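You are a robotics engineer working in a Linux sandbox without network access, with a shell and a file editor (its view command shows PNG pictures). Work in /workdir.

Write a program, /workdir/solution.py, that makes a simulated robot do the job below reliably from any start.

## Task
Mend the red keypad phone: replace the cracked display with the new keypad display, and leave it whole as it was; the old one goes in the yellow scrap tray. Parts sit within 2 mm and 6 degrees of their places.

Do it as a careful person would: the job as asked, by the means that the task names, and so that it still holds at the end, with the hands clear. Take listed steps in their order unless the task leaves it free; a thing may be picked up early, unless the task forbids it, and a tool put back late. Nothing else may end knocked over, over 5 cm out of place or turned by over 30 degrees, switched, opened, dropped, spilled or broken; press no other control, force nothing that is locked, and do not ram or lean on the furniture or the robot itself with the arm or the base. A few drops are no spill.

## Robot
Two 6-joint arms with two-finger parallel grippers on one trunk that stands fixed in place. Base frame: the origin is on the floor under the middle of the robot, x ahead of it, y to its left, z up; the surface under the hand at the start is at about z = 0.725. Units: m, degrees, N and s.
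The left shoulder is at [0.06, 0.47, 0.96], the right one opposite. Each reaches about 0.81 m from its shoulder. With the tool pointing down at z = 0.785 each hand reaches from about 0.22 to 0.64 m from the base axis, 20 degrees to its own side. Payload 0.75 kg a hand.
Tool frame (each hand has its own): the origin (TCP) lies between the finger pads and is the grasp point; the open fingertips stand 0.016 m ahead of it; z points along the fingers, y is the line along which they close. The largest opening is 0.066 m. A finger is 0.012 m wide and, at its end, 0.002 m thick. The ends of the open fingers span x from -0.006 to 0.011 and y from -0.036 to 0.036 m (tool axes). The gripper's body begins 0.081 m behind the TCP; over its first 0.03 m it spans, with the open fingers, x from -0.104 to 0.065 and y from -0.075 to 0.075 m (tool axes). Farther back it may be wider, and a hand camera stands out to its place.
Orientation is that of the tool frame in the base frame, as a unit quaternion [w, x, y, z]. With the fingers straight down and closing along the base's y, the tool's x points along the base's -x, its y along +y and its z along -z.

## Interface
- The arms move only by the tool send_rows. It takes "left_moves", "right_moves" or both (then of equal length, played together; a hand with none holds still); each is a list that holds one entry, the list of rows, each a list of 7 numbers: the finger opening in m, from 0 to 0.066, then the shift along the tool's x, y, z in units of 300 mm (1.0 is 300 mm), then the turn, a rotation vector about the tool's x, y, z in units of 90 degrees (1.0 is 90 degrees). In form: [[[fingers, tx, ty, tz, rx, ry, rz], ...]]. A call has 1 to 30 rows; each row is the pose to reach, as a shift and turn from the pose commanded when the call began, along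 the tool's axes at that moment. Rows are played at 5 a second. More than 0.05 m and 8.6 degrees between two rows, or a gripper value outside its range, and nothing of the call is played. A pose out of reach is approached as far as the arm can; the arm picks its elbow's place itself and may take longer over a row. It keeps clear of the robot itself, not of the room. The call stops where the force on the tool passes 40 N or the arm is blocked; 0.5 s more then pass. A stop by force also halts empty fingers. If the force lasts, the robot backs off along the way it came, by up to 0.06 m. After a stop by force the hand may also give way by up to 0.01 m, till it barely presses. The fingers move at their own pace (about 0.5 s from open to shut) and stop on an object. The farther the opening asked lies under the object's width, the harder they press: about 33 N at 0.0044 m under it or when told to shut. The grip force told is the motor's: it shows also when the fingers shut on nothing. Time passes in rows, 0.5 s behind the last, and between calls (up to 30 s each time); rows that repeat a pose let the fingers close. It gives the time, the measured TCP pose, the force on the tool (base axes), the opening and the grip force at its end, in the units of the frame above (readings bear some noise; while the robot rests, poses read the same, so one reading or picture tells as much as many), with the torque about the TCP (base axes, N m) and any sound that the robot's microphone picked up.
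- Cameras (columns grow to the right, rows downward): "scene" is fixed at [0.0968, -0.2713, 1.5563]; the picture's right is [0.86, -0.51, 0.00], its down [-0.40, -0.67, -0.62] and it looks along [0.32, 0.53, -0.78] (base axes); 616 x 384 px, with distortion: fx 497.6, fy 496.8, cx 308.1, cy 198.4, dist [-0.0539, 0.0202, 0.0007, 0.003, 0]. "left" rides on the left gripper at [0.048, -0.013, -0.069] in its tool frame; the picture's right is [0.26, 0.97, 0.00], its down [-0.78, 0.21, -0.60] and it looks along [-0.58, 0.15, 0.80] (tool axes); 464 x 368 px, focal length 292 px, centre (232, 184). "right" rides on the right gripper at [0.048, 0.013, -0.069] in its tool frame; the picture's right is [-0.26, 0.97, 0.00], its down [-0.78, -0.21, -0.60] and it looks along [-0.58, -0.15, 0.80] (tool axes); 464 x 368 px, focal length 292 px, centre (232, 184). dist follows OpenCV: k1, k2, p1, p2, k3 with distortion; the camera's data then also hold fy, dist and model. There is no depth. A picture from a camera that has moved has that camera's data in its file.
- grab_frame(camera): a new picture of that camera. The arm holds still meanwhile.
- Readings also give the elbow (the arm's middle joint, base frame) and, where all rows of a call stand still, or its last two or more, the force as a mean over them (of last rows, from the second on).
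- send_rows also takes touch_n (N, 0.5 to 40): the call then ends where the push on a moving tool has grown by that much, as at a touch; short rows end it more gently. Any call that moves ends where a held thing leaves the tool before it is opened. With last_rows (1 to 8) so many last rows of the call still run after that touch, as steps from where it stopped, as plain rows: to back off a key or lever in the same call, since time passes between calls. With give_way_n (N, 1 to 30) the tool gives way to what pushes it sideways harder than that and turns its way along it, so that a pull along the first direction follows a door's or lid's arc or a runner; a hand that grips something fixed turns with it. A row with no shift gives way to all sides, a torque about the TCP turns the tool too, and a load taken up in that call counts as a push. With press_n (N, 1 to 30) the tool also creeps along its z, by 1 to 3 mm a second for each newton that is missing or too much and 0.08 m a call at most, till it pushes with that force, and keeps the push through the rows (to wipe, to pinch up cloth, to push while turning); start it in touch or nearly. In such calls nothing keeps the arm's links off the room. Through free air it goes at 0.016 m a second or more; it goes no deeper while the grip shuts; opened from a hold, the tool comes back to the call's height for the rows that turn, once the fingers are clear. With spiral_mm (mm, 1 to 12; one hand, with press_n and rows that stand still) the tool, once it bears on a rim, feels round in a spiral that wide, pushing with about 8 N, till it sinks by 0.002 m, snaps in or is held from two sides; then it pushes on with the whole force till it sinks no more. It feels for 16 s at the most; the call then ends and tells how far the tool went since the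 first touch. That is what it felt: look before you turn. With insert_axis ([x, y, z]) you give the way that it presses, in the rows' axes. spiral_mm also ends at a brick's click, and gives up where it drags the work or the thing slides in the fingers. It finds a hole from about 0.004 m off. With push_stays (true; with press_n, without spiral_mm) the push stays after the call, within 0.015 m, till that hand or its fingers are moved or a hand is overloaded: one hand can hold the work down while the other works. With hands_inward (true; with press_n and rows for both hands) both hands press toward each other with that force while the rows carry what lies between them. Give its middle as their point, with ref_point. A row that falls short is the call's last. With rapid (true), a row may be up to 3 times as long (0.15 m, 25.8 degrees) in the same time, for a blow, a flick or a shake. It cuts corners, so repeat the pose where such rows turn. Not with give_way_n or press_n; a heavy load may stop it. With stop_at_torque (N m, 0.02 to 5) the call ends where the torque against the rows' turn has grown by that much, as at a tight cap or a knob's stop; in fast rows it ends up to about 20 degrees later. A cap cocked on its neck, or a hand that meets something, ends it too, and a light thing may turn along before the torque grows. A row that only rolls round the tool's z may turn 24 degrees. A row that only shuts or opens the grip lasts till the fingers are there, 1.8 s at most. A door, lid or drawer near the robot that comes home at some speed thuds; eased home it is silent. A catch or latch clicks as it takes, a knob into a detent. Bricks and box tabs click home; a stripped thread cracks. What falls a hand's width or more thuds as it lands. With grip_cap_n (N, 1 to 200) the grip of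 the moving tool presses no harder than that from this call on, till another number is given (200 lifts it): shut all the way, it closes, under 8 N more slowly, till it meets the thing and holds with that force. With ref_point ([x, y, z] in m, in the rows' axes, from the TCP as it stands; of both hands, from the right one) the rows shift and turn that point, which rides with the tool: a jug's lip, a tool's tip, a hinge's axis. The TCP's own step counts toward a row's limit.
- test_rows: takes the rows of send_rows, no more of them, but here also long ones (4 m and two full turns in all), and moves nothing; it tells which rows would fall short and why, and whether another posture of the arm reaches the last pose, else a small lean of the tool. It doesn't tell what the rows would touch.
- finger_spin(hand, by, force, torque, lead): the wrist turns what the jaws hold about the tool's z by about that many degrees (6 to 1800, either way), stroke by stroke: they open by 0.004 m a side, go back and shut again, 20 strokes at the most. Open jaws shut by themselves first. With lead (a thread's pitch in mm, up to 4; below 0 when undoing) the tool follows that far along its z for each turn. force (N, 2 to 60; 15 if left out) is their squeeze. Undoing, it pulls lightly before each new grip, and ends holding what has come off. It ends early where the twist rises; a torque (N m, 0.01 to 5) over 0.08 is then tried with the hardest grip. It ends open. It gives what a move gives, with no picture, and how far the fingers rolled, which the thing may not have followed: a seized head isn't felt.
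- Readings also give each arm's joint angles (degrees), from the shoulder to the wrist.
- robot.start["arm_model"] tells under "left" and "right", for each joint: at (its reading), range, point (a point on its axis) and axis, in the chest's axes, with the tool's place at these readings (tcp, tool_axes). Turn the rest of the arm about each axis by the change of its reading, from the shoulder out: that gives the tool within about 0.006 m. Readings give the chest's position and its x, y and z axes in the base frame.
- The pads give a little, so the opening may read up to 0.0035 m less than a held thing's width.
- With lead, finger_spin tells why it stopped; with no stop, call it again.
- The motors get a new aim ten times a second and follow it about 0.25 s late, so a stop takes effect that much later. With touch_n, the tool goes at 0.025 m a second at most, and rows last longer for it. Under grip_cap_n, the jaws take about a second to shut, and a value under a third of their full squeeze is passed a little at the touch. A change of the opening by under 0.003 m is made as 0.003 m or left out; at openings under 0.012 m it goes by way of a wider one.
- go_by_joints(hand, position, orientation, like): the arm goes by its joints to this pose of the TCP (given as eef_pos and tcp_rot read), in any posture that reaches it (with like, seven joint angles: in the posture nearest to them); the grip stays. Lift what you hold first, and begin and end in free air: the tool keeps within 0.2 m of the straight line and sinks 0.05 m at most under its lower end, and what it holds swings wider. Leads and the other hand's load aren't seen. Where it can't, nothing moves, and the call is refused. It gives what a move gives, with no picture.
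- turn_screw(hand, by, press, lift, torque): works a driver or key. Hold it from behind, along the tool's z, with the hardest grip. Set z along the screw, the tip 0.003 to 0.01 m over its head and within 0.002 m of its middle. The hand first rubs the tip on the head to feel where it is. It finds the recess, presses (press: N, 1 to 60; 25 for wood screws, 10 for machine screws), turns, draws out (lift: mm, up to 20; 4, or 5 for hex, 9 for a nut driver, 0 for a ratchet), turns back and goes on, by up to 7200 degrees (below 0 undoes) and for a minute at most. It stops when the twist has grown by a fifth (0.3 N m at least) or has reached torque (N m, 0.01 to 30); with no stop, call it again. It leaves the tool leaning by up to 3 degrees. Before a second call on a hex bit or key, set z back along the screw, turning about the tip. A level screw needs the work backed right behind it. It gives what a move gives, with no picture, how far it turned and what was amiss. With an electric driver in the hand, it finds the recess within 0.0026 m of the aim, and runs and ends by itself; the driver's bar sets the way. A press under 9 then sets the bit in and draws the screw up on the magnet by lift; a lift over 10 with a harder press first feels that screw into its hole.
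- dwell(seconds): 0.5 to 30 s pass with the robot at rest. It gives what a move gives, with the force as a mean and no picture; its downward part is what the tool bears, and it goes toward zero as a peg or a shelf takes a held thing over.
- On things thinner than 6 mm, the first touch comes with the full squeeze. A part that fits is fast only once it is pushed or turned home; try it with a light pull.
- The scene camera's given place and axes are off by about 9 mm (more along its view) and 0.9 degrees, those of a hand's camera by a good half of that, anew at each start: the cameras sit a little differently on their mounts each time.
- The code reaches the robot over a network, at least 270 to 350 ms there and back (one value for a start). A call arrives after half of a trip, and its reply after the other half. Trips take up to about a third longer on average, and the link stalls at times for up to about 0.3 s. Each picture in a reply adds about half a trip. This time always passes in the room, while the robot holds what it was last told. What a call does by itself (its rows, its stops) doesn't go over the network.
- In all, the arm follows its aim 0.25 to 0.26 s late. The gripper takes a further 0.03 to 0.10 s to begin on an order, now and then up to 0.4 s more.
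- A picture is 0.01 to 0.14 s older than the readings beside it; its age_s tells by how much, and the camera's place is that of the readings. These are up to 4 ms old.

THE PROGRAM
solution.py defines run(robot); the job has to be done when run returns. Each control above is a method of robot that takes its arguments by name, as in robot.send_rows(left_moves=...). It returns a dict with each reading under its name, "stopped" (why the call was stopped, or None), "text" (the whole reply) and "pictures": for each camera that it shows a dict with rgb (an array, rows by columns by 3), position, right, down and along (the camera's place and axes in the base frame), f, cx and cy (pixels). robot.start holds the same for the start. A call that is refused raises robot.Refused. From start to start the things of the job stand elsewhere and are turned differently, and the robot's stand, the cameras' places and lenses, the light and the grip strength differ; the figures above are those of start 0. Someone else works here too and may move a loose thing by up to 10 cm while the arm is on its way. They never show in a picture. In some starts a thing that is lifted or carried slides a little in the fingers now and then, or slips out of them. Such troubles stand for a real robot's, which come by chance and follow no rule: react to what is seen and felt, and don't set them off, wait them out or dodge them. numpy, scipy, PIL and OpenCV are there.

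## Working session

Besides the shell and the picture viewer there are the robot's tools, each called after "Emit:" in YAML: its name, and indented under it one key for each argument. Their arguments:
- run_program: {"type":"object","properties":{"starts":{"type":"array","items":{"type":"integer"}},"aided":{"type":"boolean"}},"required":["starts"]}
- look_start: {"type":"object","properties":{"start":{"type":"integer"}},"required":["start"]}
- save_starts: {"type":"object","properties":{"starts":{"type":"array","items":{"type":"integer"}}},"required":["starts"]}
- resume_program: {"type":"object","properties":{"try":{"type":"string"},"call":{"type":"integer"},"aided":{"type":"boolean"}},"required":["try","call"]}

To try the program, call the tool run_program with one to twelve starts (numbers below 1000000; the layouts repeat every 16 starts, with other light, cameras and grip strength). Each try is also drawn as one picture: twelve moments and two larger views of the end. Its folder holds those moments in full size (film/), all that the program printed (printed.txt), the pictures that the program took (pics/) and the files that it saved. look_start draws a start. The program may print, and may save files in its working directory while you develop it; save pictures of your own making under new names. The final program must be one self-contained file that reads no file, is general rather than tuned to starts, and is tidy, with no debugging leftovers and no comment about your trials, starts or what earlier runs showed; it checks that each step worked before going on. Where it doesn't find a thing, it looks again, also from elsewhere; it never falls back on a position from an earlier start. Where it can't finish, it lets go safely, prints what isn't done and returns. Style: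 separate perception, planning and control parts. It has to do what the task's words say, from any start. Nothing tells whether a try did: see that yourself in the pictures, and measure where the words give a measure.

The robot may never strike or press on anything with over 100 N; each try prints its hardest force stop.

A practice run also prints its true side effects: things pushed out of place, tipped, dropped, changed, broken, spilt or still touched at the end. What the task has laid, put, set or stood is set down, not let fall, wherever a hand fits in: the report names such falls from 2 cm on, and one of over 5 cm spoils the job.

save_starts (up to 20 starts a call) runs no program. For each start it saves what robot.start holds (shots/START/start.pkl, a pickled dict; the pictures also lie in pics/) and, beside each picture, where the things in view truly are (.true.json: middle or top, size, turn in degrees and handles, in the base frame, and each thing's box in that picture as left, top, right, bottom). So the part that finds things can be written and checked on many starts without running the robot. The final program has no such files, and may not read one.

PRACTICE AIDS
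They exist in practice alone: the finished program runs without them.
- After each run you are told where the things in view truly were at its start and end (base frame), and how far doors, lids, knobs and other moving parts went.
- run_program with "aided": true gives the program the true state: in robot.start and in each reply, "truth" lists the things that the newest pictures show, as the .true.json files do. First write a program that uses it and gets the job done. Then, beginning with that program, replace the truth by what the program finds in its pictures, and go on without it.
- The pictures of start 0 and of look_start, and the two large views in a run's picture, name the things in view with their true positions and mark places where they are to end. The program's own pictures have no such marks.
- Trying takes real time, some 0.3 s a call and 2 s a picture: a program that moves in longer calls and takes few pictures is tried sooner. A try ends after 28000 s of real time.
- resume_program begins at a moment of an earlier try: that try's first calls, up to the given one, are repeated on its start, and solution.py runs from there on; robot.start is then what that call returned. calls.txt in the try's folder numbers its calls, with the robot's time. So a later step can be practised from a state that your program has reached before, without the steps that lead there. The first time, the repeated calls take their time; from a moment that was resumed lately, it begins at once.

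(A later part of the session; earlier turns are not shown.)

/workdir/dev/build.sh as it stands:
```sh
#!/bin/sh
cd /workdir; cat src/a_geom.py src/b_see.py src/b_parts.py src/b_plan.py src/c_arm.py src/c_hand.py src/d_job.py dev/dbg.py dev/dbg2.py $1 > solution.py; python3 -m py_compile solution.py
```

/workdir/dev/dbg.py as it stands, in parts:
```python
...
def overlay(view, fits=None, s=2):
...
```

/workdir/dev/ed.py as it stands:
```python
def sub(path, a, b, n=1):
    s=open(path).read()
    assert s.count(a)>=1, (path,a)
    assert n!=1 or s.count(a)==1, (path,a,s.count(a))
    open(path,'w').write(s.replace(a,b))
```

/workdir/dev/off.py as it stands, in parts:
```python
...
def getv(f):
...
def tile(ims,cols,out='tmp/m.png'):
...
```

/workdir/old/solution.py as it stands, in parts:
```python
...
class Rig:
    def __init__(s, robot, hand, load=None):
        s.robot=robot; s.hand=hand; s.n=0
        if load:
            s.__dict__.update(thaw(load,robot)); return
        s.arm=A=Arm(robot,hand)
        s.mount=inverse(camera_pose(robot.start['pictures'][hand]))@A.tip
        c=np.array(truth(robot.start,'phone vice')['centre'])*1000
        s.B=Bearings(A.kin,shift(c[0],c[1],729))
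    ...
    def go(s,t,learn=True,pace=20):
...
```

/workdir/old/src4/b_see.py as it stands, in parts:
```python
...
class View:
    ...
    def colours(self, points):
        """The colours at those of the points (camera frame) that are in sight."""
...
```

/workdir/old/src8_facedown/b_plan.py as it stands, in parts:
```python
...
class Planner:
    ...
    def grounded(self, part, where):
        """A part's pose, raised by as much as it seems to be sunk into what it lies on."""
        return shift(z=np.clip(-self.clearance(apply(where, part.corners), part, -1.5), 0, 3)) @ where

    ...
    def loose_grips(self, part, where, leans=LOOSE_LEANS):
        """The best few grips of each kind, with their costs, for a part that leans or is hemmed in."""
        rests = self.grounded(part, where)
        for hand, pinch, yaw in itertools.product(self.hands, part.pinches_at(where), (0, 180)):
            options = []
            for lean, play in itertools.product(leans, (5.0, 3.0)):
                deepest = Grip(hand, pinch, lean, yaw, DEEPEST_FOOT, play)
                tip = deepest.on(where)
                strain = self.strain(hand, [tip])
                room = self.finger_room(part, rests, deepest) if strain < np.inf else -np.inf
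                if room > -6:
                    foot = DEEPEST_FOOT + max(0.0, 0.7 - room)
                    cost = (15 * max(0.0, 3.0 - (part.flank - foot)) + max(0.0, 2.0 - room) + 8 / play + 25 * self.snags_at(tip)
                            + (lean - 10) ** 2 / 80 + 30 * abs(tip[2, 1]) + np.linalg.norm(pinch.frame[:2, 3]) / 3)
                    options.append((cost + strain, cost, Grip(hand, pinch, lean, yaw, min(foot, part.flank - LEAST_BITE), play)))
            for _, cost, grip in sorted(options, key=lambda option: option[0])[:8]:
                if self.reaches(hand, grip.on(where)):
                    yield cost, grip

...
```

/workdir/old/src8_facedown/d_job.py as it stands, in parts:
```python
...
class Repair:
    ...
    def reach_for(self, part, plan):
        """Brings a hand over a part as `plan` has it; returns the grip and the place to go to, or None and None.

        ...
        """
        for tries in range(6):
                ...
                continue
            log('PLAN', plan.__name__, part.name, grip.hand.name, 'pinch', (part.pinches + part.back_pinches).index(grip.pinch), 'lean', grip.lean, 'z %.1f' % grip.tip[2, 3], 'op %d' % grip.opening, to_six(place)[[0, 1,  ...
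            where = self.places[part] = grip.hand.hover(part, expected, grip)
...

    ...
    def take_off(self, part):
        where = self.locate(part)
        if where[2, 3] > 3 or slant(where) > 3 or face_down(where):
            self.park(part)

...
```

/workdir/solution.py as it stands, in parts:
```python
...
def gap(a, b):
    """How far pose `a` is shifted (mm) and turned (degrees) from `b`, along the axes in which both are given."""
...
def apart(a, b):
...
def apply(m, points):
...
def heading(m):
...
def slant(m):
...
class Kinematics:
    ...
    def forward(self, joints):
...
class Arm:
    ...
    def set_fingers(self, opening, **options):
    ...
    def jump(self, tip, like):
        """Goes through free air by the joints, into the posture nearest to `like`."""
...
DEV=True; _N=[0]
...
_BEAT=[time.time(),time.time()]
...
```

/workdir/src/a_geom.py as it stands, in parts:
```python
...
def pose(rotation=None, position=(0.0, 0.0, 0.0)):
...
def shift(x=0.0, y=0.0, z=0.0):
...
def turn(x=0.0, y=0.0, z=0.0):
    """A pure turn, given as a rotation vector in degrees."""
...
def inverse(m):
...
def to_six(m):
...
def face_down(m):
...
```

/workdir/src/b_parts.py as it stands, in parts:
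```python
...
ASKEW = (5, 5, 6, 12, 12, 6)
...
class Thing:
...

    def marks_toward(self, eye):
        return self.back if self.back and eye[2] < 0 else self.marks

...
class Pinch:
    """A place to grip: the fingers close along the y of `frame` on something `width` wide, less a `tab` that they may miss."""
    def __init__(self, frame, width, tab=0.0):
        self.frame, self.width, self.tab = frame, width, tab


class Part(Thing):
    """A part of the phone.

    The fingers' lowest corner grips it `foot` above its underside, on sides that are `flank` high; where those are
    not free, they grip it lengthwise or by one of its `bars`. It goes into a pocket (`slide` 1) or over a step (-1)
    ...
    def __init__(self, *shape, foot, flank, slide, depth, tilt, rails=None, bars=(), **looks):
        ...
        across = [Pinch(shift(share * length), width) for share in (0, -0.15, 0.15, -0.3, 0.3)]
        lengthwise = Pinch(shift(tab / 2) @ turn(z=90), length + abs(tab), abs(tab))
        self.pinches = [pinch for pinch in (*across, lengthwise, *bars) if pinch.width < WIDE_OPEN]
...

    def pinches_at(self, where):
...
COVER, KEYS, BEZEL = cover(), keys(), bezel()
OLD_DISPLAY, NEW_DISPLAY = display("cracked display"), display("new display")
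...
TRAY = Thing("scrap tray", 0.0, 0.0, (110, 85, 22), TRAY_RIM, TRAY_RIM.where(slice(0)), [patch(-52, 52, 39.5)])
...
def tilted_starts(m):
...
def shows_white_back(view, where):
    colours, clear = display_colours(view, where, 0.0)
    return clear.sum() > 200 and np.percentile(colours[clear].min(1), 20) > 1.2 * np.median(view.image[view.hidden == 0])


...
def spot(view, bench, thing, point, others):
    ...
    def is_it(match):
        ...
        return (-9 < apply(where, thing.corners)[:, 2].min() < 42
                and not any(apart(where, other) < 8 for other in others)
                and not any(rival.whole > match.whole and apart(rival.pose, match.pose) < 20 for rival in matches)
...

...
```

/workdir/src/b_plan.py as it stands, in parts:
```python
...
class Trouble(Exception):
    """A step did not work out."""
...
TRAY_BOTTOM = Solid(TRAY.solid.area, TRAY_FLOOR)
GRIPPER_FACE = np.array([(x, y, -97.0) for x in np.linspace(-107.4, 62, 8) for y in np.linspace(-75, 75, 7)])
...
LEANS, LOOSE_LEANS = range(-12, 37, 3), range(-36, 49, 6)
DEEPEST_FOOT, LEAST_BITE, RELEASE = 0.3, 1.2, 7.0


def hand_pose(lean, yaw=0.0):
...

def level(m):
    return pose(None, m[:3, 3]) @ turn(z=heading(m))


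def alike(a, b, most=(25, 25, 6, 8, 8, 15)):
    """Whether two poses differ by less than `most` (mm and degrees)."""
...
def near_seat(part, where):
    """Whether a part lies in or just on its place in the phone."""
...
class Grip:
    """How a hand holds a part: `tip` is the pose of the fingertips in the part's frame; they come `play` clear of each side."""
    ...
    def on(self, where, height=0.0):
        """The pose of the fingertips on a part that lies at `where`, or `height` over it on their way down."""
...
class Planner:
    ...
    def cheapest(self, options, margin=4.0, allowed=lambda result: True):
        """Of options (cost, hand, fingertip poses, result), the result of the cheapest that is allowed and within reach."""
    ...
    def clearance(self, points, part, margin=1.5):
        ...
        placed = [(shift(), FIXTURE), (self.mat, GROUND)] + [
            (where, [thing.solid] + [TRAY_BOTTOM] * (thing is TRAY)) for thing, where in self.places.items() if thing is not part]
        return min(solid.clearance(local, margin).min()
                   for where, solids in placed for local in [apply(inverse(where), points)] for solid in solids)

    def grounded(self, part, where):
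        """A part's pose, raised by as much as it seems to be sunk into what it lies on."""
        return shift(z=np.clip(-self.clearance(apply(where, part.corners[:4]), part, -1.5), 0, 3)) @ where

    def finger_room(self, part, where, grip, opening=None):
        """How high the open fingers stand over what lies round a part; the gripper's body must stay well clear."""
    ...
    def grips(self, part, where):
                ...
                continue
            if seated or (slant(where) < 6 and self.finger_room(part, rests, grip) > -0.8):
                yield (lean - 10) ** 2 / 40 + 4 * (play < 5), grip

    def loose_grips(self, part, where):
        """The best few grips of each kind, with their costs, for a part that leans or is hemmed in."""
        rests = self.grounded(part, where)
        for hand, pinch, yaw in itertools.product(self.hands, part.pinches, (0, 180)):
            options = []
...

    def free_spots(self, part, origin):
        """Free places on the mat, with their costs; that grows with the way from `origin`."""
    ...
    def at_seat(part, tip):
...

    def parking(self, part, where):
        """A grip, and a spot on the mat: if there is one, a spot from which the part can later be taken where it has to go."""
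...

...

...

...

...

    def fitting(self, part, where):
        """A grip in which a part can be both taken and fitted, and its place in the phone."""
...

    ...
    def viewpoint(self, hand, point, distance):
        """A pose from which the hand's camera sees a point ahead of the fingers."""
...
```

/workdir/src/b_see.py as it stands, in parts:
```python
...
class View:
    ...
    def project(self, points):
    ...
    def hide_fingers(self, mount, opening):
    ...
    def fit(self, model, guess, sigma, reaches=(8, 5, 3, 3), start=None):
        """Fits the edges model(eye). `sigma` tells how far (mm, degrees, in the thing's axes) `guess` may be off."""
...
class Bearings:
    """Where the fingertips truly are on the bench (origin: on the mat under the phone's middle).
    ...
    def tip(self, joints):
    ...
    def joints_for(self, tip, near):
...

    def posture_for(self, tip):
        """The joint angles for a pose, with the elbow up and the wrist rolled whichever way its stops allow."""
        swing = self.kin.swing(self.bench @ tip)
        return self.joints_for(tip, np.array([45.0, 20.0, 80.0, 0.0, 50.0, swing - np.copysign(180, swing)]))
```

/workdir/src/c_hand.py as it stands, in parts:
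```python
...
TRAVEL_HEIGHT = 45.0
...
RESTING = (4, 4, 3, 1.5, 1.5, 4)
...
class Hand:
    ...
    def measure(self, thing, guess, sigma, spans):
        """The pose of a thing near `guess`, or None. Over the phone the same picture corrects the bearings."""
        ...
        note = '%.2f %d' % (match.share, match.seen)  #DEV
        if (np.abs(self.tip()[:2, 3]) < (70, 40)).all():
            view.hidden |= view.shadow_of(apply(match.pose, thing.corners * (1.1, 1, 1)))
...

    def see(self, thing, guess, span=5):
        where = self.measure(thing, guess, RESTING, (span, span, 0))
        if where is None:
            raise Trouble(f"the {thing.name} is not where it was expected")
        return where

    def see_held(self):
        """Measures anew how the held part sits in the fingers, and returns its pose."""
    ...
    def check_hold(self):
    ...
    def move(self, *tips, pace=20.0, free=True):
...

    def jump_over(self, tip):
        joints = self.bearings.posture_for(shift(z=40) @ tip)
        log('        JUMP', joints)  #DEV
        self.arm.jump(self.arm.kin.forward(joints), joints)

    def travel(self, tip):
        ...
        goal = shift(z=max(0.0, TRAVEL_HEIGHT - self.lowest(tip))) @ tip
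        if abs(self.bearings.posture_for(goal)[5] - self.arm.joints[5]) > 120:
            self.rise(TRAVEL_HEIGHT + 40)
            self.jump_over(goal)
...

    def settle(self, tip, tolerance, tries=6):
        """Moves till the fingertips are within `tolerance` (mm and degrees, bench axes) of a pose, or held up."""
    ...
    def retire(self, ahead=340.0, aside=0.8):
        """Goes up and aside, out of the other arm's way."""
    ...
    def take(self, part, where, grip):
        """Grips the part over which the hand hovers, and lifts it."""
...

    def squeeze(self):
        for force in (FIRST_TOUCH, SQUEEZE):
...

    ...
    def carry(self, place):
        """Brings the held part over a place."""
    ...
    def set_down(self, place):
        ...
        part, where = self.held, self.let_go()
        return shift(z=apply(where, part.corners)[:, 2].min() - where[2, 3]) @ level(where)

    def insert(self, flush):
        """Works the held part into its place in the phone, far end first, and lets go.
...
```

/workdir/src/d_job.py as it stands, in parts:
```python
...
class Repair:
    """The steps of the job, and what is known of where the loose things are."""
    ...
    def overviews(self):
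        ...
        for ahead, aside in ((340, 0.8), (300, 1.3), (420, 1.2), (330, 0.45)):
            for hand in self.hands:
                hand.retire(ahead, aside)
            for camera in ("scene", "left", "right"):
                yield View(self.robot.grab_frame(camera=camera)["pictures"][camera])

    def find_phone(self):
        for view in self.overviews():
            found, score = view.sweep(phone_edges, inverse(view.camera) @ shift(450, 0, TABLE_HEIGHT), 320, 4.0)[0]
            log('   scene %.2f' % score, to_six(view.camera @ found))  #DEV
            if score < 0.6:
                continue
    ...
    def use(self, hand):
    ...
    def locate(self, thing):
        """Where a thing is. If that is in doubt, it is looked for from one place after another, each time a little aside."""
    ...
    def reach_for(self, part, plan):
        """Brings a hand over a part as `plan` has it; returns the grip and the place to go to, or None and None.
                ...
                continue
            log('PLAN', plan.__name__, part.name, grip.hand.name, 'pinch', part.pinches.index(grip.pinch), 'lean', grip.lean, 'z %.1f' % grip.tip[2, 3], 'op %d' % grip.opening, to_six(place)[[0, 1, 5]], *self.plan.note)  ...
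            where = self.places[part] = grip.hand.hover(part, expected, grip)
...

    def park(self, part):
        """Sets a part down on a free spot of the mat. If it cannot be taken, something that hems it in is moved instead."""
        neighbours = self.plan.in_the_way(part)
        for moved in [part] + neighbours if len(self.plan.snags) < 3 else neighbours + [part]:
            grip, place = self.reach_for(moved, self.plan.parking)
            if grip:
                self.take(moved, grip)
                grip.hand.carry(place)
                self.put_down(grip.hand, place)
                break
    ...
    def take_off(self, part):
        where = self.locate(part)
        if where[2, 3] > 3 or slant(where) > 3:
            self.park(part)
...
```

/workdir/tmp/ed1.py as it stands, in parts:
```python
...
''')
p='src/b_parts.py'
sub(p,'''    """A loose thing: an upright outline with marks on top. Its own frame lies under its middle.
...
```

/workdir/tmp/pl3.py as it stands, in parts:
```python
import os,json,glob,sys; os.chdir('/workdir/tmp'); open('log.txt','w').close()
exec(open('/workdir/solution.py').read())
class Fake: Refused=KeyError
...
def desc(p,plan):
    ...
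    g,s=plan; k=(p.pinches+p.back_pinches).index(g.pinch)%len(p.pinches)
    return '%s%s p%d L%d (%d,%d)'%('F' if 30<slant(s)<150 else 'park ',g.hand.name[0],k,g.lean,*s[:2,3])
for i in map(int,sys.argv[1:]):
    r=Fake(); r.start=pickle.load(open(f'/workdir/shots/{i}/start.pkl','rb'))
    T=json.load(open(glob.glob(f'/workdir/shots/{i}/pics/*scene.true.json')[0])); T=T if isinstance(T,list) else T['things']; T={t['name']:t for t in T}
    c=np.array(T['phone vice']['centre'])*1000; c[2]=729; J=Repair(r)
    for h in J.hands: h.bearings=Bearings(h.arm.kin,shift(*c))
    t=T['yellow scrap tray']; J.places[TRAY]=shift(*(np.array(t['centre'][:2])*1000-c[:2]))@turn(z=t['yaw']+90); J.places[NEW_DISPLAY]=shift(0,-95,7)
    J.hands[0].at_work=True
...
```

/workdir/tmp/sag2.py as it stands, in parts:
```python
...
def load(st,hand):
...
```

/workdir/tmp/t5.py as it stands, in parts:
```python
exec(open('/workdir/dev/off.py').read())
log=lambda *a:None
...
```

View /workdir/tmp/m.png

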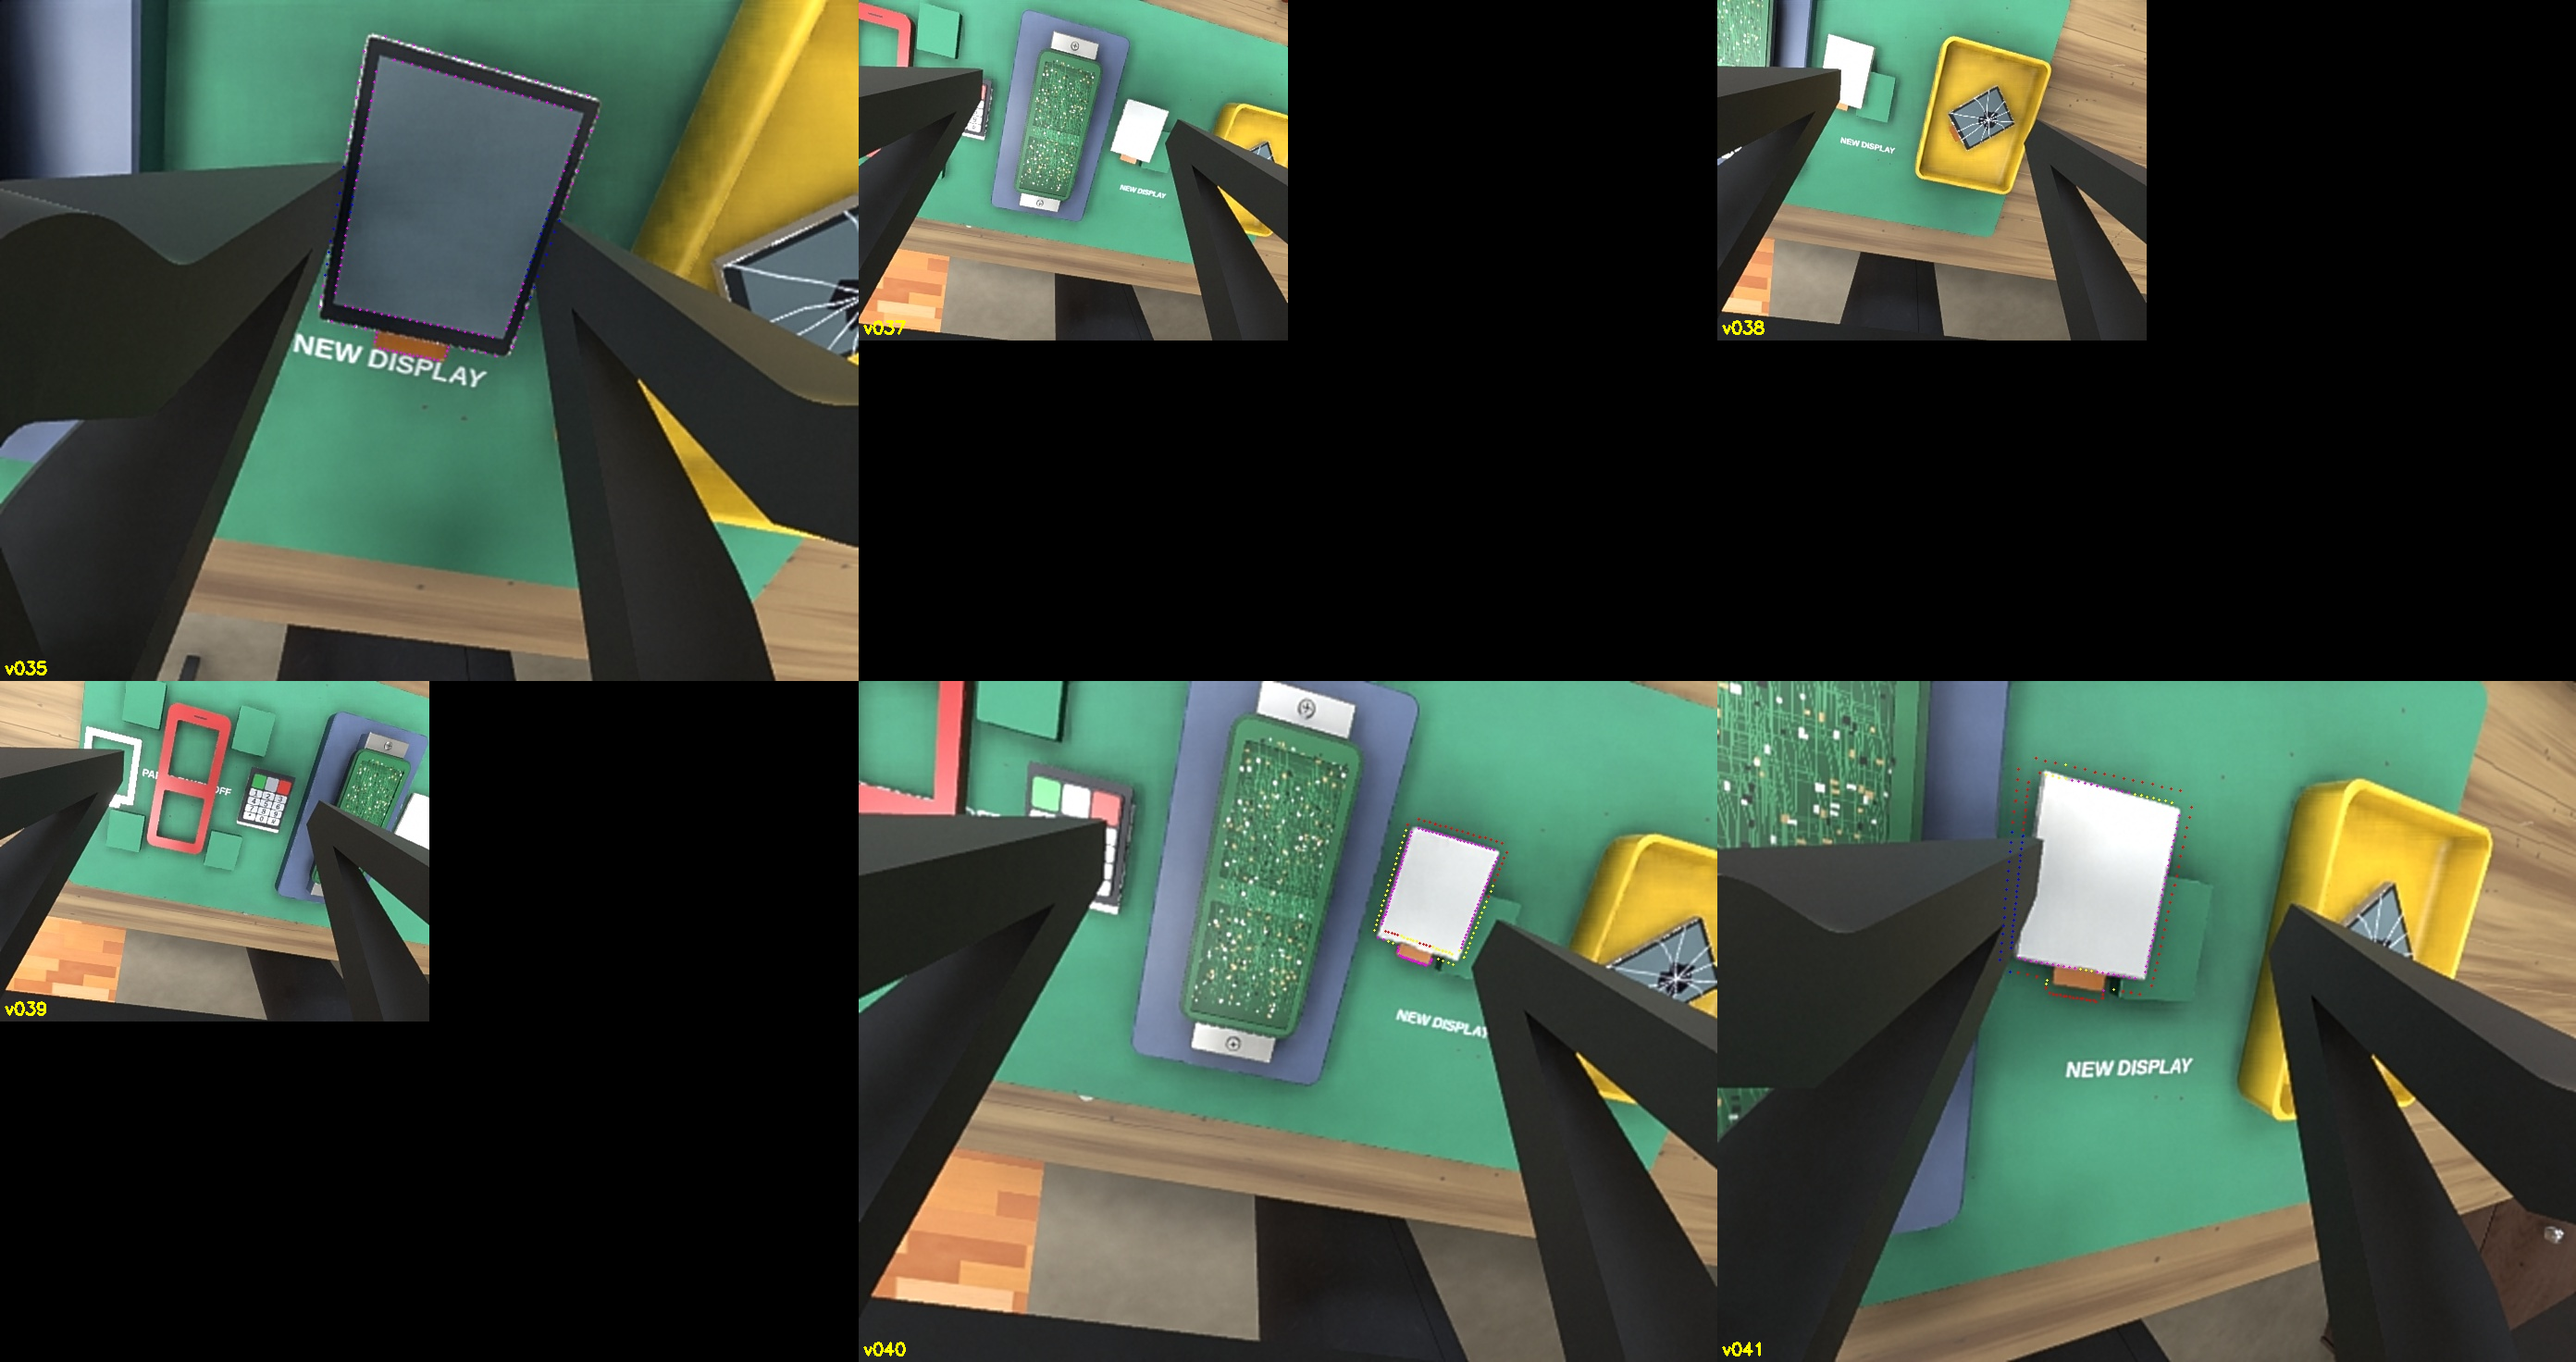

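```bash
cd /workdir; python3 - <<'E'
import sys; sys.path.insert(0,'/workdir/dev')
from ed import sub
sub('src/b_parts.py',"Pinch(shift(tab / 2) @ turn(z=90), length + abs(tab), abs(tab))","Pinch(shift(self.tab / 2) @ turn(z=90), length + abs(self.tab), abs(self.tab))")
E
python3 tmp/t5.py 075_start55 NEW_DISPLAY v037 v038 v039 v040 v041 v043 v044 v046 v047 v052 v060 v031
```

```text
v037 [ 12.7 -69.4  10.5] -3 2 True 0.96 0.96 white 1.86 1.2s
v038 [ 11.3 -70.7   7.4] -3 14 True 0.89 0.63 white 1.95 3.0s
v039 None 4.7s
v040 [ 12.3 -69.3   9.8] -3 3 True 0.97 0.97 white 1.85 1.1s
v041 [ 14.3 -69.2   8.2] -1 3 True 0.85 0.70 white 1.85 0.5s
v043 [ 12.9 -70.    8.4] -3 0 True 0.98 0.98 white 1.98 1.1s
v044 [ 12.6 -69.7   7.6] -3 1 True 0.88 0.65 white 2.02 0.5s
v046 [ 12.8 -68.7   8.4] -3 1 True 0.91 0.67 white 1.91 1.1s
v047 [ 14.1 -70.7   7.5] -1 7 True 0.89 0.80 white 1.71 0.5s
v052 [ 12.8 -69.7   8.8] -3 2 True 0.94 0.94 white 2.04 1.1s
v060 [-1.4 75.6  8.1] 179 1 True 0.82 0.60 white 1.93 4.7s
v031 [  0.1 -95.    9.5] 0 0 False 1.00 1.00 white 0.82 1.1s
```

```bash
cd /workdir; cat > tmp/t6.py <<'E'
exec(open('/workdir/dev/off.py').read())
log=lambda *a:None
ims=[]; th=NEW_DISPLAY
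for n in 'v037 v040 v041 v043 v047 v052 v038 v046'.split():
    v=getv(f'runs/075_start55/{n}.pkl'); v.hide_fingers(v.d['mount'],v.d['opening'])
    g=shift(13,-70,6)@turn(z=-3)@th.over; out=[]
    for s in tilted_starts(v.M@g):
        m=v.fit(th.edges,s,ASKEW,(6,4,3,3)); m=v.fit(th.edges,m.pose,ASKEW,(3,3)); w=inverse(v.M)@m.pose@th.over
        out.append((m.whole,m.share,to_six(w),m))
    out.sort(key=lambda o:-o[0])
    print(n,[('%.2f'%o[0],o[2][2:5].round().tolist()) for o in out])
    m=v.fit(th.edges,out[0][3].pose,ASKEW,(3,))
    im=overlay(v,s=6); px=(v.project(m.pose[:3,3])*6).astype(int); r=int(th.size[0]*.75*292/np.linalg.norm(m.pose[:3,3])*6)
    im=cv2.copyMakeBorder(im,r,r,r,r,cv2.BORDER_CONSTANT)[max(px[1],0):px[1]+2*r,max(px[0],0):px[0]+2*r]; ims.append(cv2.resize(im,(500,500),interpolation=cv2.INTER_AREA))
tile(ims[:6],3)
E
python3 tmp/t6.py
```

```text
v037 [('1.00', [6.0, -8.0, 4.0]), ('1.00', [6.0, -8.0, 4.0]), ('1.00', [6.0, -8.0, 4.0]), ('1.00', [6.0, -8.0, 4.0]), ('1.00', [6.0, -8.0, 3.0]), ('1.00', [6.0, -8.0, 4.0]), ('0.99', [6.0, -26.0, 6.0])]
v040 [('0.98', [6.0, -7.0, 1.0]), ('0.98', [6.0, -7.0, 1.0]), ('0.98', [6.0, -7.0, 1.0]), ('0.98', [6.0, -7.0, 0.0]), ('0.98', [6.0, -7.0, 0.0]), ('0.98', [6.0, -7.0, 1.0]), ('0.94', [6.0, -28.0, 2.0])]
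v041 [('0.77', [5.0, -11.0, 1.0]), ('0.76', [4.0, -11.0, 1.0]), ('0.76', [4.0, -12.0, 1.0]), ('0.76', [4.0, -13.0, 2.0]), ('0.76', [4.0, -11.0, 1.0]), ('0.76', [4.0, -12.0, 1.0]), ('0.75', [5.0, -10.0, 1.0])]
v043 [('1.00', [5.0, -3.0, 2.0]), ('1.00', [5.0, -3.0, 2.0]), ('1.00', [5.0, -17.0, 2.0]), ('1.00', [5.0, -2.0, 2.0]), ('1.00', [5.0, -18.0, 2.0]), ('1.00', [5.0, -3.0, 2.0]), ('1.00', [4.0, -3.0, 5.0])]
v047 [('0.82', [4.0, -9.0, -1.0]), ('0.81', [4.0, -9.0, -1.0]), ('0.81', [4.0, -9.0, -1.0]), ('0.81', [4.0, -9.0, -1.0]), ('0.81', [4.0, -9.0, -1.0]), ('0.81', [4.0, -9.0, -1.0]), ('0.75', [4.0, -13.0, 0.0])]
v052 [('0.98', [5.0, -9.0, -1.0]), ('0.98', [5.0, -9.0, 2.0]), ('0.98', [5.0, -9.0, 2.0]), ('0.98', [5.0, -13.0, 2.0]), ('0.98', [5.0, -8.0, 2.0]), ('0.98', [5.0, -9.0, 2.0]), ('0.97', [5.0, -23.0, 2.0])]
v038 [('0.63', [5.0, -14.0, 2.0]), ('0.63', [5.0, -14.0, 2.0]), ('0.63', [5.0, -14.0, 2.0]), ('0.63', [5.0, -14.0, 2.0]), ('0.62', [5.0, -14.0, 2.0]), ('0.59', [13.0, 41.0, -7.0]), ('0.57', [11.0, 5.0, -8.0])]
v046 [('0.72', [5.0, -13.0, 5.0]), ('0.71', [5.0, -11.0, 5.0]), ('0.71', [5.0, -11.0, 5.0]), ('0.71', [5.0, -11.0, 5.0]), ('0.71', [5.0, -10.0, 5.0]), ('0.71', [5.0, -11.0, 5.0]), ('0.70', [8.0, -12.0, -3.0])]
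```

View /workdir/tmp/m.png

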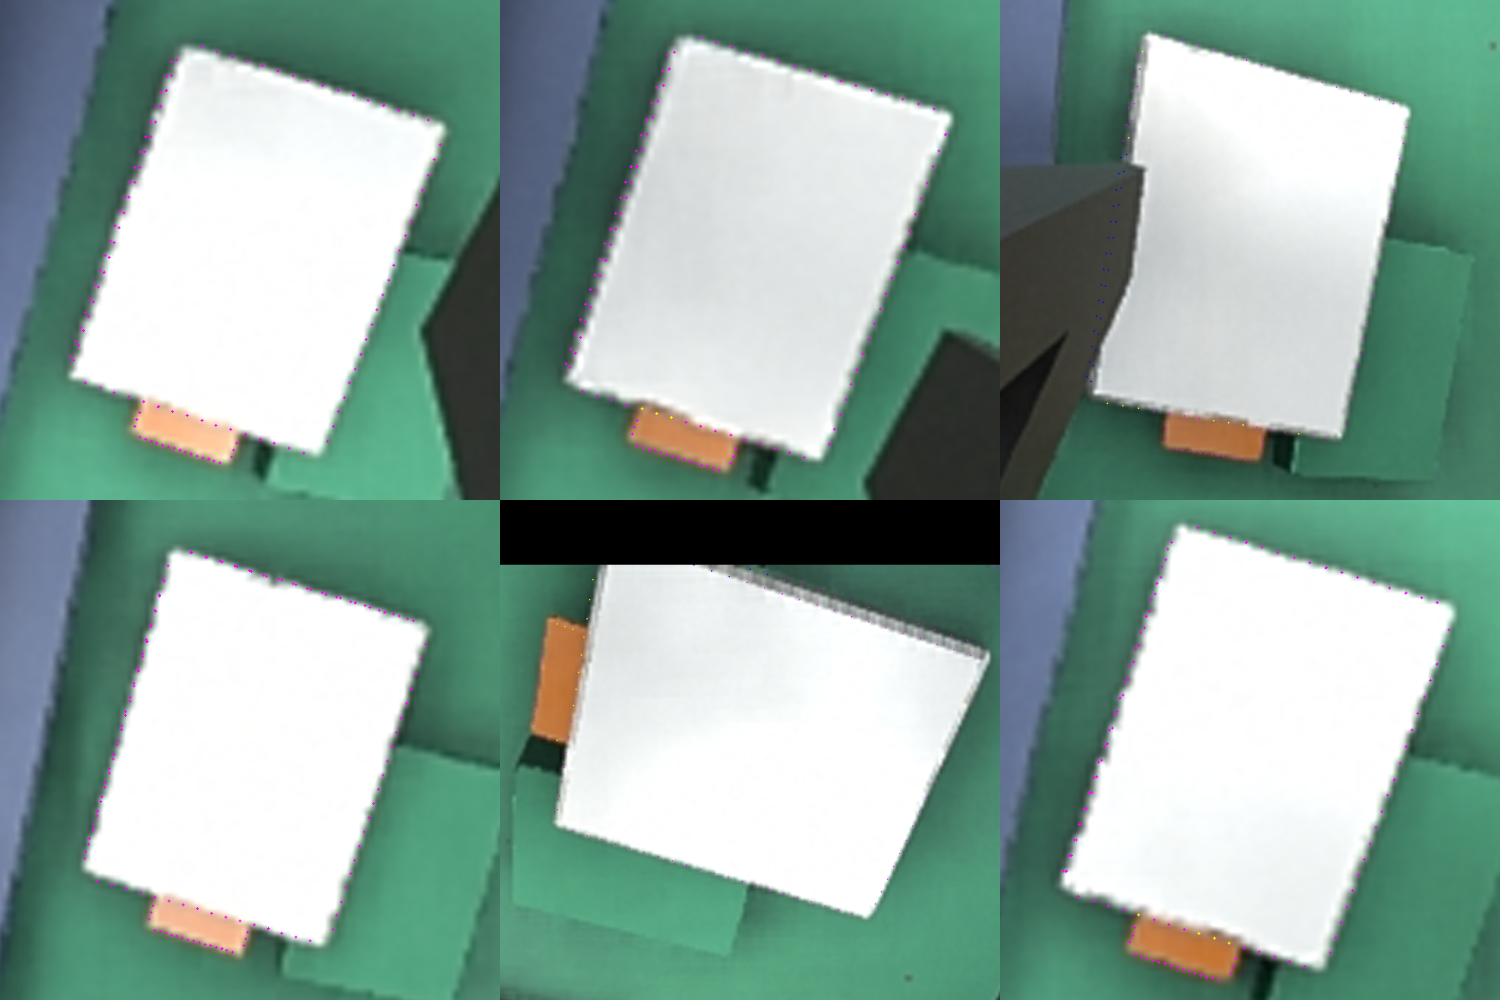

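```bash
cd /workdir; cat > tmp/ed2.py <<'E'
import sys,re; sys.path.insert(0,'/workdir/dev')
from ed import sub
p='src/b_see.py'
sub(p,'''    def posture_for(self, tip):
        """The joint angles for a pose, with the elbow up and the wrist rolled whichever way its stops allow."""
        swing = self.kin.swing(self.bench @ tip)
        return self.joints_for(tip, np.array([45.0, 20.0, 80.0, 0.0, 50.0, swing - np.copysign(180, swing)]))
''','''    def posture_for(self, tip, bend=50.0):
        """The joint angles for a pose, with the elbow up and the wrist bent the way of `bend` (above 0: down)."""
        swing = self.kin.swing(self.bench @ tip)
        joints = self.joints_for(tip, np.array([45.0, 20.0, 80.0, 0.0, bend, swing - np.copysign(180, swing)]))
        return (joints + 180) % 360 - 180
''')
p='src/b_parts.py'
sub(p,'''    def marks_toward(self, eye):''','''    def upright(self, where):
        """The pose in which it would fill the same room face up."""
        return where @ self.over if face_down(where) else where

    def marks_toward(self, eye):''')
sub(p,"and not any(apart(where, other) < 8 for other in others)","and not any(apart(thing.upright(where), other) < 8 for other in others)")
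sub(p,"np.percentile(colours[clear].min(1), 20)","np.percentile(colours[clear].min(1), 5)")
sub(p,'''        self.frame, self.width, self.tab = frame, width, tab
''','''        self.frame, self.width, self.tab = frame, width, tab
        self.spots = apply(frame, [(0, -width / 2, 0), (0, width / 2, 0)])[:, :2]

    def distance(self, other):
        """How near the fingers of two hands come that grip here and at `other`."""
        return np.linalg.norm(self.spots[:, None] - other.spots, axis=2).min()
''')
p='src/b_plan.py'
sub(p,'''def level(m):
    return pose(None, m[:3, 3]) @ turn(z=heading(m))


''','')
sub(p,'''DEEPEST_FOOT, LEAST_BITE, RELEASE = 0.3, 1.2, 7.0
''','''DEEPEST_FOOT, LEAST_BITE, RELEASE = 0.3, 1.2, 7.0
WRIST_UP = -60.0
''')
sub(p,"apply(where, part.corners[:4]), part, -1.5)","apply(where, part.corners), part, -1.5)")
sub(p,'''            (where, [thing.solid] + [TRAY_BOTTOM] * (thing is TRAY)) for thing, where in self.places.items() if thing is not part]
''','''            (thing.upright(where), [thing.solid] + [TRAY_BOTTOM] * (thing is TRAY))
            for thing, where in self.places.items() if thing is not part]
''')
sub(p,'''            if seated or (slant(where) < 6 and self.finger_room''','''            if seated or (slant(where) < 6 and not face_down(where) and self.finger_room''')
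sub(p,"itertools.product(self.hands, part.pinches, (0, 180))","itertools.product(self.hands, part.pinches_at(where), (0, 180))")
s=open(p).read()
a=s.index("    def parking(self"); b=s.index("    def fitting(self")
s=s[:a]+'''    def laying(self, part, grips, origin, strict):
        """Of grips, each with its cost and the poses it has to reach first, the best to lay a part on the mat, and the spot.

        If `strict`, only spots count from which the part can later be taken where it has to go.
        """
        spots = list(self.free_spots(part, origin))
        onward = self.scrapping if part is OLD_DISPLAY else self.fitting

        @functools.lru_cache(None)
        def leads_on(index):
            return onward(part, spots[index][1]) is not None

        def allowed(result):
            grip, index = result
            room = self.finger_room(part, spots[index][1], grip, grip.pinch.width + RELEASE)
            return room > -0.5 and (not strict or leads_on(index))

        plan = self.cheapest(((cost + far, grip.hand, tips + [spot @ grip.tip], (grip, index))
                              for cost, grip, tips in grips for index, (far, spot) in enumerate(spots)), allowed=allowed)
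        return plan and (plan[0], spots[plan[1]][1])

    def parking(self, part, where):
        """A grip in which to take a part, and a spot on the mat where it is to lie face up."""
        if face_down(where):
            return self.giving(part, where)
        seated = near_seat(part, where)
        origin, back = (0, 0) if seated else where[:2, 3], seated and part is not OLD_DISPLAY
        grips = list(self.grips(part, where))
        plan = self.laying(part, [(cost, grip, [grip.on(where)] + back * self.at_seat(part, grip.tip))
                                  for cost, grip in grips], origin, True)
        if plan is None:
            grips = [(cost, grip, [grip.on(where)]) for cost, grip in (*grips, *self.loose_grips(part, where))]
            plan = self.laying(part, grips, origin, True) or self.laying(part, grips, origin, False)
        return plan

    def giving(self, part, where):
        """A grip on a part that lies face down from which the other hand can take it over, and where that lays it."""
        taking = functools.lru_cache(None)(functools.partial(self.taking, part))
        grip = self.cheapest(((cost, grip.hand, [grip.on(where)], grip) for cost, grip in self.loose_grips(part, where)),
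                             allowed=lambda grip: taking(grip.hand, grip.pinch))
        return grip and (grip, taking(grip.hand, grip.pinch)[1])

    def taking(self, part, giver, given):
        """A grip for the other hand on the face of a part that `giver` holds at the pinch `given`, and a spot to lay it on."""
        hand = next(hand for hand in self.hands if hand is not giver)
        grips = [((lean - 10) ** 2 / 80 + np.linalg.norm(pinch.frame[:2, 3]) / 3 + max(0, 30 - pinch.distance(given)) / 2,
                  Grip(hand, pinch, lean, yaw, DEEPEST_FOOT, 6.0), [])
                 for pinch in part.pinches if pinch.distance(given) > 18 and pinch.width > 20
                 for lean in LOOSE_LEANS if lean >= 0 for yaw in (0, 180)]
        return self.laying(part, grips, (0, 0), True) or self.laying(part, grips, (0, 0), False)

    def meeting(self, giver, grip):
        """A pose in the air, midway between the arms, in which the part that `giver` holds faces the hand of `grip`."""
        taker, bench = grip.hand, grip.hand.bearings.bench
        side, options = np.sign(taker.arm.kin.shoulder[1]), []
        for height, rise, spin in itertools.product((150, 220), (0, 20), range(0, 360, 30)):
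            where = inverse(bench) @ shift(min(bench[0, 3], 400), 0, bench[2, 3] + height) @ turn(x=side * (rise - 90)) @ turn(z=spin)
            tips = ((giver, where @ inverse(giver.grasp)), (taker, where @ shift(z=STANDOFF) @ grip.tip), (taker, where @ grip.tip))
            ease = min(self.ease(hand, tip) for hand, tip in tips)
            options.append((min(ease, 25) - height / 20 + rise / 5 + 5 * tips[2][1][2, 0], ease, where))
        _, ease, where = max(options, key=lambda option: option[0])
        self.note = ('ease %.1f' % ease, to_six(where))  #DEV
        if ease < 8:
            raise Trouble("the hands cannot meet")
        return where

    @staticmethod
    def ease(hand, tip):
        """How far (degrees) an arm with its wrist bent up is from its stops and from a straight wrist; 0 where it may not be."""
        kin, joints = hand.arm.kin, hand.bearings.posture_for(tip, WRIST_UP)
        if np.abs(gap(hand.bearings.tip(joints), tip)).max() > 0.1 or apply(tip, GRIPPER_FACE)[:, 2].min() < 55:
            return 0.0
        return min(*(joints - kin.range[:, 0]), *(kin.range[:, 1] - joints), -joints[4] - 15, 100 - abs(joints[3]))

'''+s[b:]
s=s.replace("WRIST_UP = -60.0\n","WRIST_UP, STANDOFF = -60.0, 60.0\n")
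open(p,'w').write(s)

p='src/c_hand.py'
sub(p,"if (np.abs(self.tip()[:2, 3]) < (70, 40)).all():","if (np.abs(self.tip()[:3, 3]) < (70, 40, 100)).all():")
sub(p,'''        where = self.measure(thing, guess, RESTING, (span, span, 0))
        if where is None:
            raise Trouble(f"the {thing.name} is not where it was expected")''','''        where = self.measure(thing, guess, ASKEW if face_down(guess) else RESTING, (span, span, 0))
        if where is None:
            raise Trouble(f"the {thing.name} is not where it was expected")''')
sub(p,'''    def jump_over(self, tip):
        joints = self.bearings.posture_for(shift(z=40) @ tip)
        log('        JUMP', joints)  #DEV
        self.arm.jump(self.arm.kin.forward(joints), joints)
''','''    def jump_to(self, joints):
        log('        JUMP', joints)  #DEV
        self.arm.jump(self.arm.kin.forward(joints), joints)

    def jump_over(self, tip):
        self.jump_to(self.bearings.posture_for(shift(z=40) @ tip))
''')
sub(p,'''        if abs(self.bearings.posture_for(goal)[5] - self.arm.joints[5]) > 120:
''','''        if abs(self.bearings.posture_for(goal)[5] - self.arm.joints[5]) > 120 or self.arm.joints[4] < WRIST_UP / 5:
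''')
sub(p,'''    def squeeze(self):''','''    def take_over(self, part, where, grip):
        """Closes in on the face of a part that the other hand holds up near `where`, and grips it."""
        self.arm.fingers = grip.opening
        for height in (STANDOFF, 25, 12, -1.5, -1.5, -1.5):
            goal = where @ shift(z=height) @ grip.tip
            if height == STANDOFF:
                self.jump_to(self.bearings.posture_for(goal, WRIST_UP))
            self.settle(goal, (1.5, 1.5, 1.5, 1, 1, 1), tries=3)
            where = self.measure(part, where, ASKEW, (28, 28, 0) if height == STANDOFF else (6, 6, 0))
            if where is None:
                raise Trouble(f"the {part.name} is not seen in the other hand")
            log('      over', height, to_six(inverse(where @ shift(z=height) @ grip.tip) @ self.tip()), self.arm.force)  #DEV
            if (np.abs(gap(self.tip(), where @ shift(z=-1.5) @ grip.tip)) < 2.2).all():
                self.held, self.pinch, self.grasp = part, grip.pinch, inverse(self.tip()) @ where
                self.squeeze()
                return self.check_hold()
        raise Trouble(f"the fingers do not get round the {part.name}")

    def stand_back(self):
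        """Opens the fingers, draws them back the way they point, and retires."""
        self.held = None
        self.arm.set_fingers(self.arm.opening + 12)
        self.move(self.tip() @ shift(z=-STANDOFF), pace=8.0)
        self.retire()

    def squeeze(self):''')
p='src/d_job.py'
sub(p,"'pinch', part.pinches.index(grip.pinch)","'pinch', (part.pinches + part.back_pinches).index(grip.pinch)")
sub(p,"if where[2, 3] > 3 or slant(where) > 3:","if where[2, 3] > 3 or slant(where) > 3 or face_down(where):")
sub(p,'''            grip, place = self.reach_for(moved, self.plan.parking)
            if grip:
                self.take(moved, grip)
                grip.hand.carry(place)
''','''            for hand in self.hands:
                if face_down(self.locate(moved)) and not hand.bearings.sightings:
                    self.use(hand)
            grip, place = self.reach_for(moved, self.plan.parking)
            if grip:
                self.take(moved, grip)
                if face_down(self.places[moved]):
                    grip, place = self.pass_on(moved, grip.hand)
                grip.hand.carry(place)
''')
sub(p,'''    def park(self, part):
        """Sets a part down on a free spot of the mat. If it cannot be taken, something that hems it in is moved instead."""
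''','''    def pass_on(self, part, giver):
        """Turns a part over by passing it to the other hand. Returns that hand's grip, and the spot to lay the part on."""
        grip, place = self.plan.taking(part, giver, giver.pinch) or (None, None)
        if grip is None:
            raise Trouble(f"no hand can take the {part.name} over")
        where, taker = self.plan.meeting(giver, grip), grip.hand
        log('PLAN taking', part.name, taker.name, 'pinch', part.pinches.index(grip.pinch), 'lean', grip.lean, to_six(place)[[0, 1, 5]], *self.plan.note)  #DEV
        giver.rise(TRAVEL_HEIGHT + 40)
        giver.jump_to(giver.bearings.posture_for(where @ inverse(giver.grasp), WRIST_UP))
        try:
            taker.take_over(part, giver.see_held(), grip)
        except Trouble:
            taker.stand_back()
            raise
        giver.at_work, taker.at_work, self.places[part] = False, True, place
        giver.stand_back()
        return grip, place

    def park(self, part):
        """Lays a part face up on a free spot of the mat. If it cannot be taken, something that hems it in is moved instead."""
''')
sub('src/c_hand.py',"        return shift(z=apply(where, part.corners)[:, 2].min() - where[2, 3]) @ level(where)\n","        return shift(z=apply(where, part.corners)[:, 2].min() - part.upright(level(where))[2, 3]) @ level(where)\n")
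E
python3 tmp/ed2.py; dev/build.sh dev/m0.py
cat > tmp/pl4.py <<'E'
import os,json,glob,sys; os.chdir('/workdir/tmp'); open('log.txt','w').close()
exec(open('/workdir/solution.py').read())
class Fake: Refused=KeyError
rng=np.random.default_rng(1)
def d(p,g): return '%s p%d L%d'%(g.hand.name[0],(p.pinches+p.back_pinches).index(g.pinch)%len(p.pinches),g.lean)
for i in map(int,sys.argv[1:]):
    r=Fake(); r.start=pickle.load(open(f'/workdir/shots/{i}/start.pkl','rb'))
    T=json.load(open(glob.glob(f'/workdir/shots/{i}/pics/*scene.true.json')[0])); T=T if isinstance(T,list) else T['things']; T={t['name']:t for t in T}
    c=np.array(T['phone vice']['centre'])*1000; c[2]=729; J=Repair(r)
    for h in J.hands: h.bearings=Bearings(h.arm.kin,shift(*c))
    t=T['yellow scrap tray']; J.places[TRAY]=shift(*(np.array(t['centre'][:2])*1000-c[:2]))@turn(z=t['yaw']+90); J.places[NEW_DISPLAY]=shift(0,-95,7)
    J.hands[0].at_work=True
    print(i,c[:2],'view',[J.plan.viewpoint(h,(0,0,0),110) is not None for h in J.hands])
    for p,at in ((COVER,shift(0,80)@turn(z=5)),(KEYS,None),(BEZEL,shift(10,-62,0)@turn(z=10)),(OLD_DISPLAY,shift(45,-64)@turn(z=-15))):
        _BEAT[0]=time.time()
        if at is not None:
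            w=at@p.over; t0=time.time()
            J.places[p]=w; plan=J.plan.parking(p,w); out='-'
            if plan:
                g=plan[0]; g.hand.grasp=inverse(g.tip); g2,s=J.plan.taking(p,g.hand,g.pinch); out=d(p,g)+' -> '+d(p,g2)+' (%d,%d)'%tuple(s[:2,3])+J.plan.note[0]+(' on' if (J.plan.scrapping if p is OLD_DISPLAY else J.plan.fitting)(p,s) else ' DEAD')
                try:
                    m=J.plan.meeting(g.hand,g2); out+=' '+J.plan.note[0]+' z %d'%m[2,3]+str(g.hand.bearings.posture_for(m@g.tip,-60).round().astype(int))+str(g2.hand.bearings.posture_for(m@g2.tip,-60).round().astype(int))
                except Trouble as e: out+=' NOMEET'+str(J.plan.note)
            print('  ',p.name[:7],out,'%.0fs'%(time.time()-t0),flush=True)
        if p is not OLD_DISPLAY: J.places[p]=p.seat; J.places[p]=J.plan.parking(p,p.seat)[1]
E
nproc; for i in 0 1 2 4 6 9 10 12; do (timeout 550 python3 tmp/pl4.py $i > tmp/pl4_$i.txt 2>&1 &) ; done; sleep 100; cat tmp/pl4_*.txt
```

```text
2
0 [370. 170.] view [True, True]
   cover - 3s
   bezel l p5 L12 -> r p1 L0 (-70,-107)cost 49.0 on ease 25.9 z 220[ 45  28 116 -39 -61 -69][  39   32  108  -58  -66 -147] 5s
   cracked l p5 L12 -> r p0 L0 (-70,-112)cost 45.5 on ease 22.5 z 150[ 40  48 105 -50 -80  21][ 40  33 106 -72 -49 132] 8s
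1 [470.  70.] view [True, True]
   cover - 3s
   bezel l p5 L24 -> r p0 L12 (-60,-82)cost 15.8 on ease 15.7 z 220[ 33  49  79 -77 -85 105][  35   34   96  -78  -62 -159] 5s
   cracked r p5 L30 -> l p0 L18 (-60,-77)cost 10.3 on ease 23.0 z 150[ 51  40 115 -10 -65 -86][ 38  36 101 -74 -51  44] 11s
10 [520. 120.] view [True, True]
   cover - 3s
   bezel l p5 L24 -> r p0 L30 (-70,-107)cost 22.7 on ease 9.9 z 220[ 34  58  71 -71 -95 132][  37   41  101  -54  -77 -150] 4s
   cracked - 0s
12 [420. 170.] view [True, True]
   cover - 3s
   bezel l p5 L12 -> r p0 L18 (-70,-107)cost 29.9 on ease 23.9 z 220[  38   43  100  -52  -79 -151][ 44  30 114 -33 -58 -71] 5s
   cracked l p5 L6 -> r p0 L18 (-70,-112)cost 27.1 on ease 24.7 z 220[ 39  42 102 -46 -80  -3][ 43  25 112 -45 -45 -95] 10s
2 [370.  20.] view [True, True]
   cover r p5 L30 -> l p0 L12 (0,143)cost 8.6 on ease 25.1 z 150[ 54  30 118 -14 -44 -56][ 38  39 102 -71 -62  67] 6s
   bezel l p5 L12 -> r p0 L12 (60,-82)cost 15.8 on ease 22.5 z 150[ 40  36 106 -63 -57  34][ 36  48  96 -71 -76 124] 5s
   cracked r p5 L12 -> l p0 L0 (-70,-77)cost 37.6 on ease 24.8 z 220[ 45  29 116 -38 -61 -69][  39   33  108  -57  -67 -148] 14s
4 [320.  20.] view [True, True]
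   cover r p5 L24 -> l p0 L0 (20,143)cost 9.9 on ease 30.9 z 150[ 45  37 115 -50 -67  21][ 45  29 115 -63 -48 124] 5s
   bezel l p5 L12 -> r p0 L12 (60,-82)cost 15.8 on ease 23.6 z 150[ 45  32 115 -56 -57  27][ 40  43 106 -65 -76 118] 5s
   cracked l p5 L18 -> r p0 L12 (60,-77)cost 15.5 on ease 23.6 z 150[ 46  29 115 -61 -49  33][ 40  43 106 -65 -76 118] 10s
6 [420.  70.] view [True, True]
   cover l p0 L12 -> r p3 L12 (20,-152)cost 35.8 DEAD ease 27.3 z 150[ 42  43 108 -39 -66 -72][ 45  40 115 -35 -69 -76] 19s
   bezel l p5 L12 -> r p0 L24 (60,-87)cost 19.7 on ease 23.9 z 220[  38   43  100  -52  -79 -151][ 48  29 116 -22 -57 -78] 13s
   cracked r p5 L18 -> l p0 L30 (60,-77)cost 18.9 on ease 12.6 z 220[ 35  55  79 -66 -92 128][  37   41  101  -54  -77 -150] 2s
9 [470. -30.] view [True, True]
   cover r p1 L36 -> l p2 L12 (0,143)cost 11.4 on ease 26.6 z 150[ 57  40 116   4 -66 -92][ 40  43 106 -42 -66 -70] 6s
   bezel r p5 L6 -> l p0 L12 (0,83)cost 3.4 DEAD ease 24.3 z 220[ 39  42 103 -47 -81  -4][ 41  25 109 -59 -44 -84] 7s
   cracked r p4 L18 -> l p3 L12 (0,78)cost 9.0 DEAD ease 27.9 z 150[ 43  42 109 -32 -65 -75][ 43  41 112 -38 -68 -74] 14s
```

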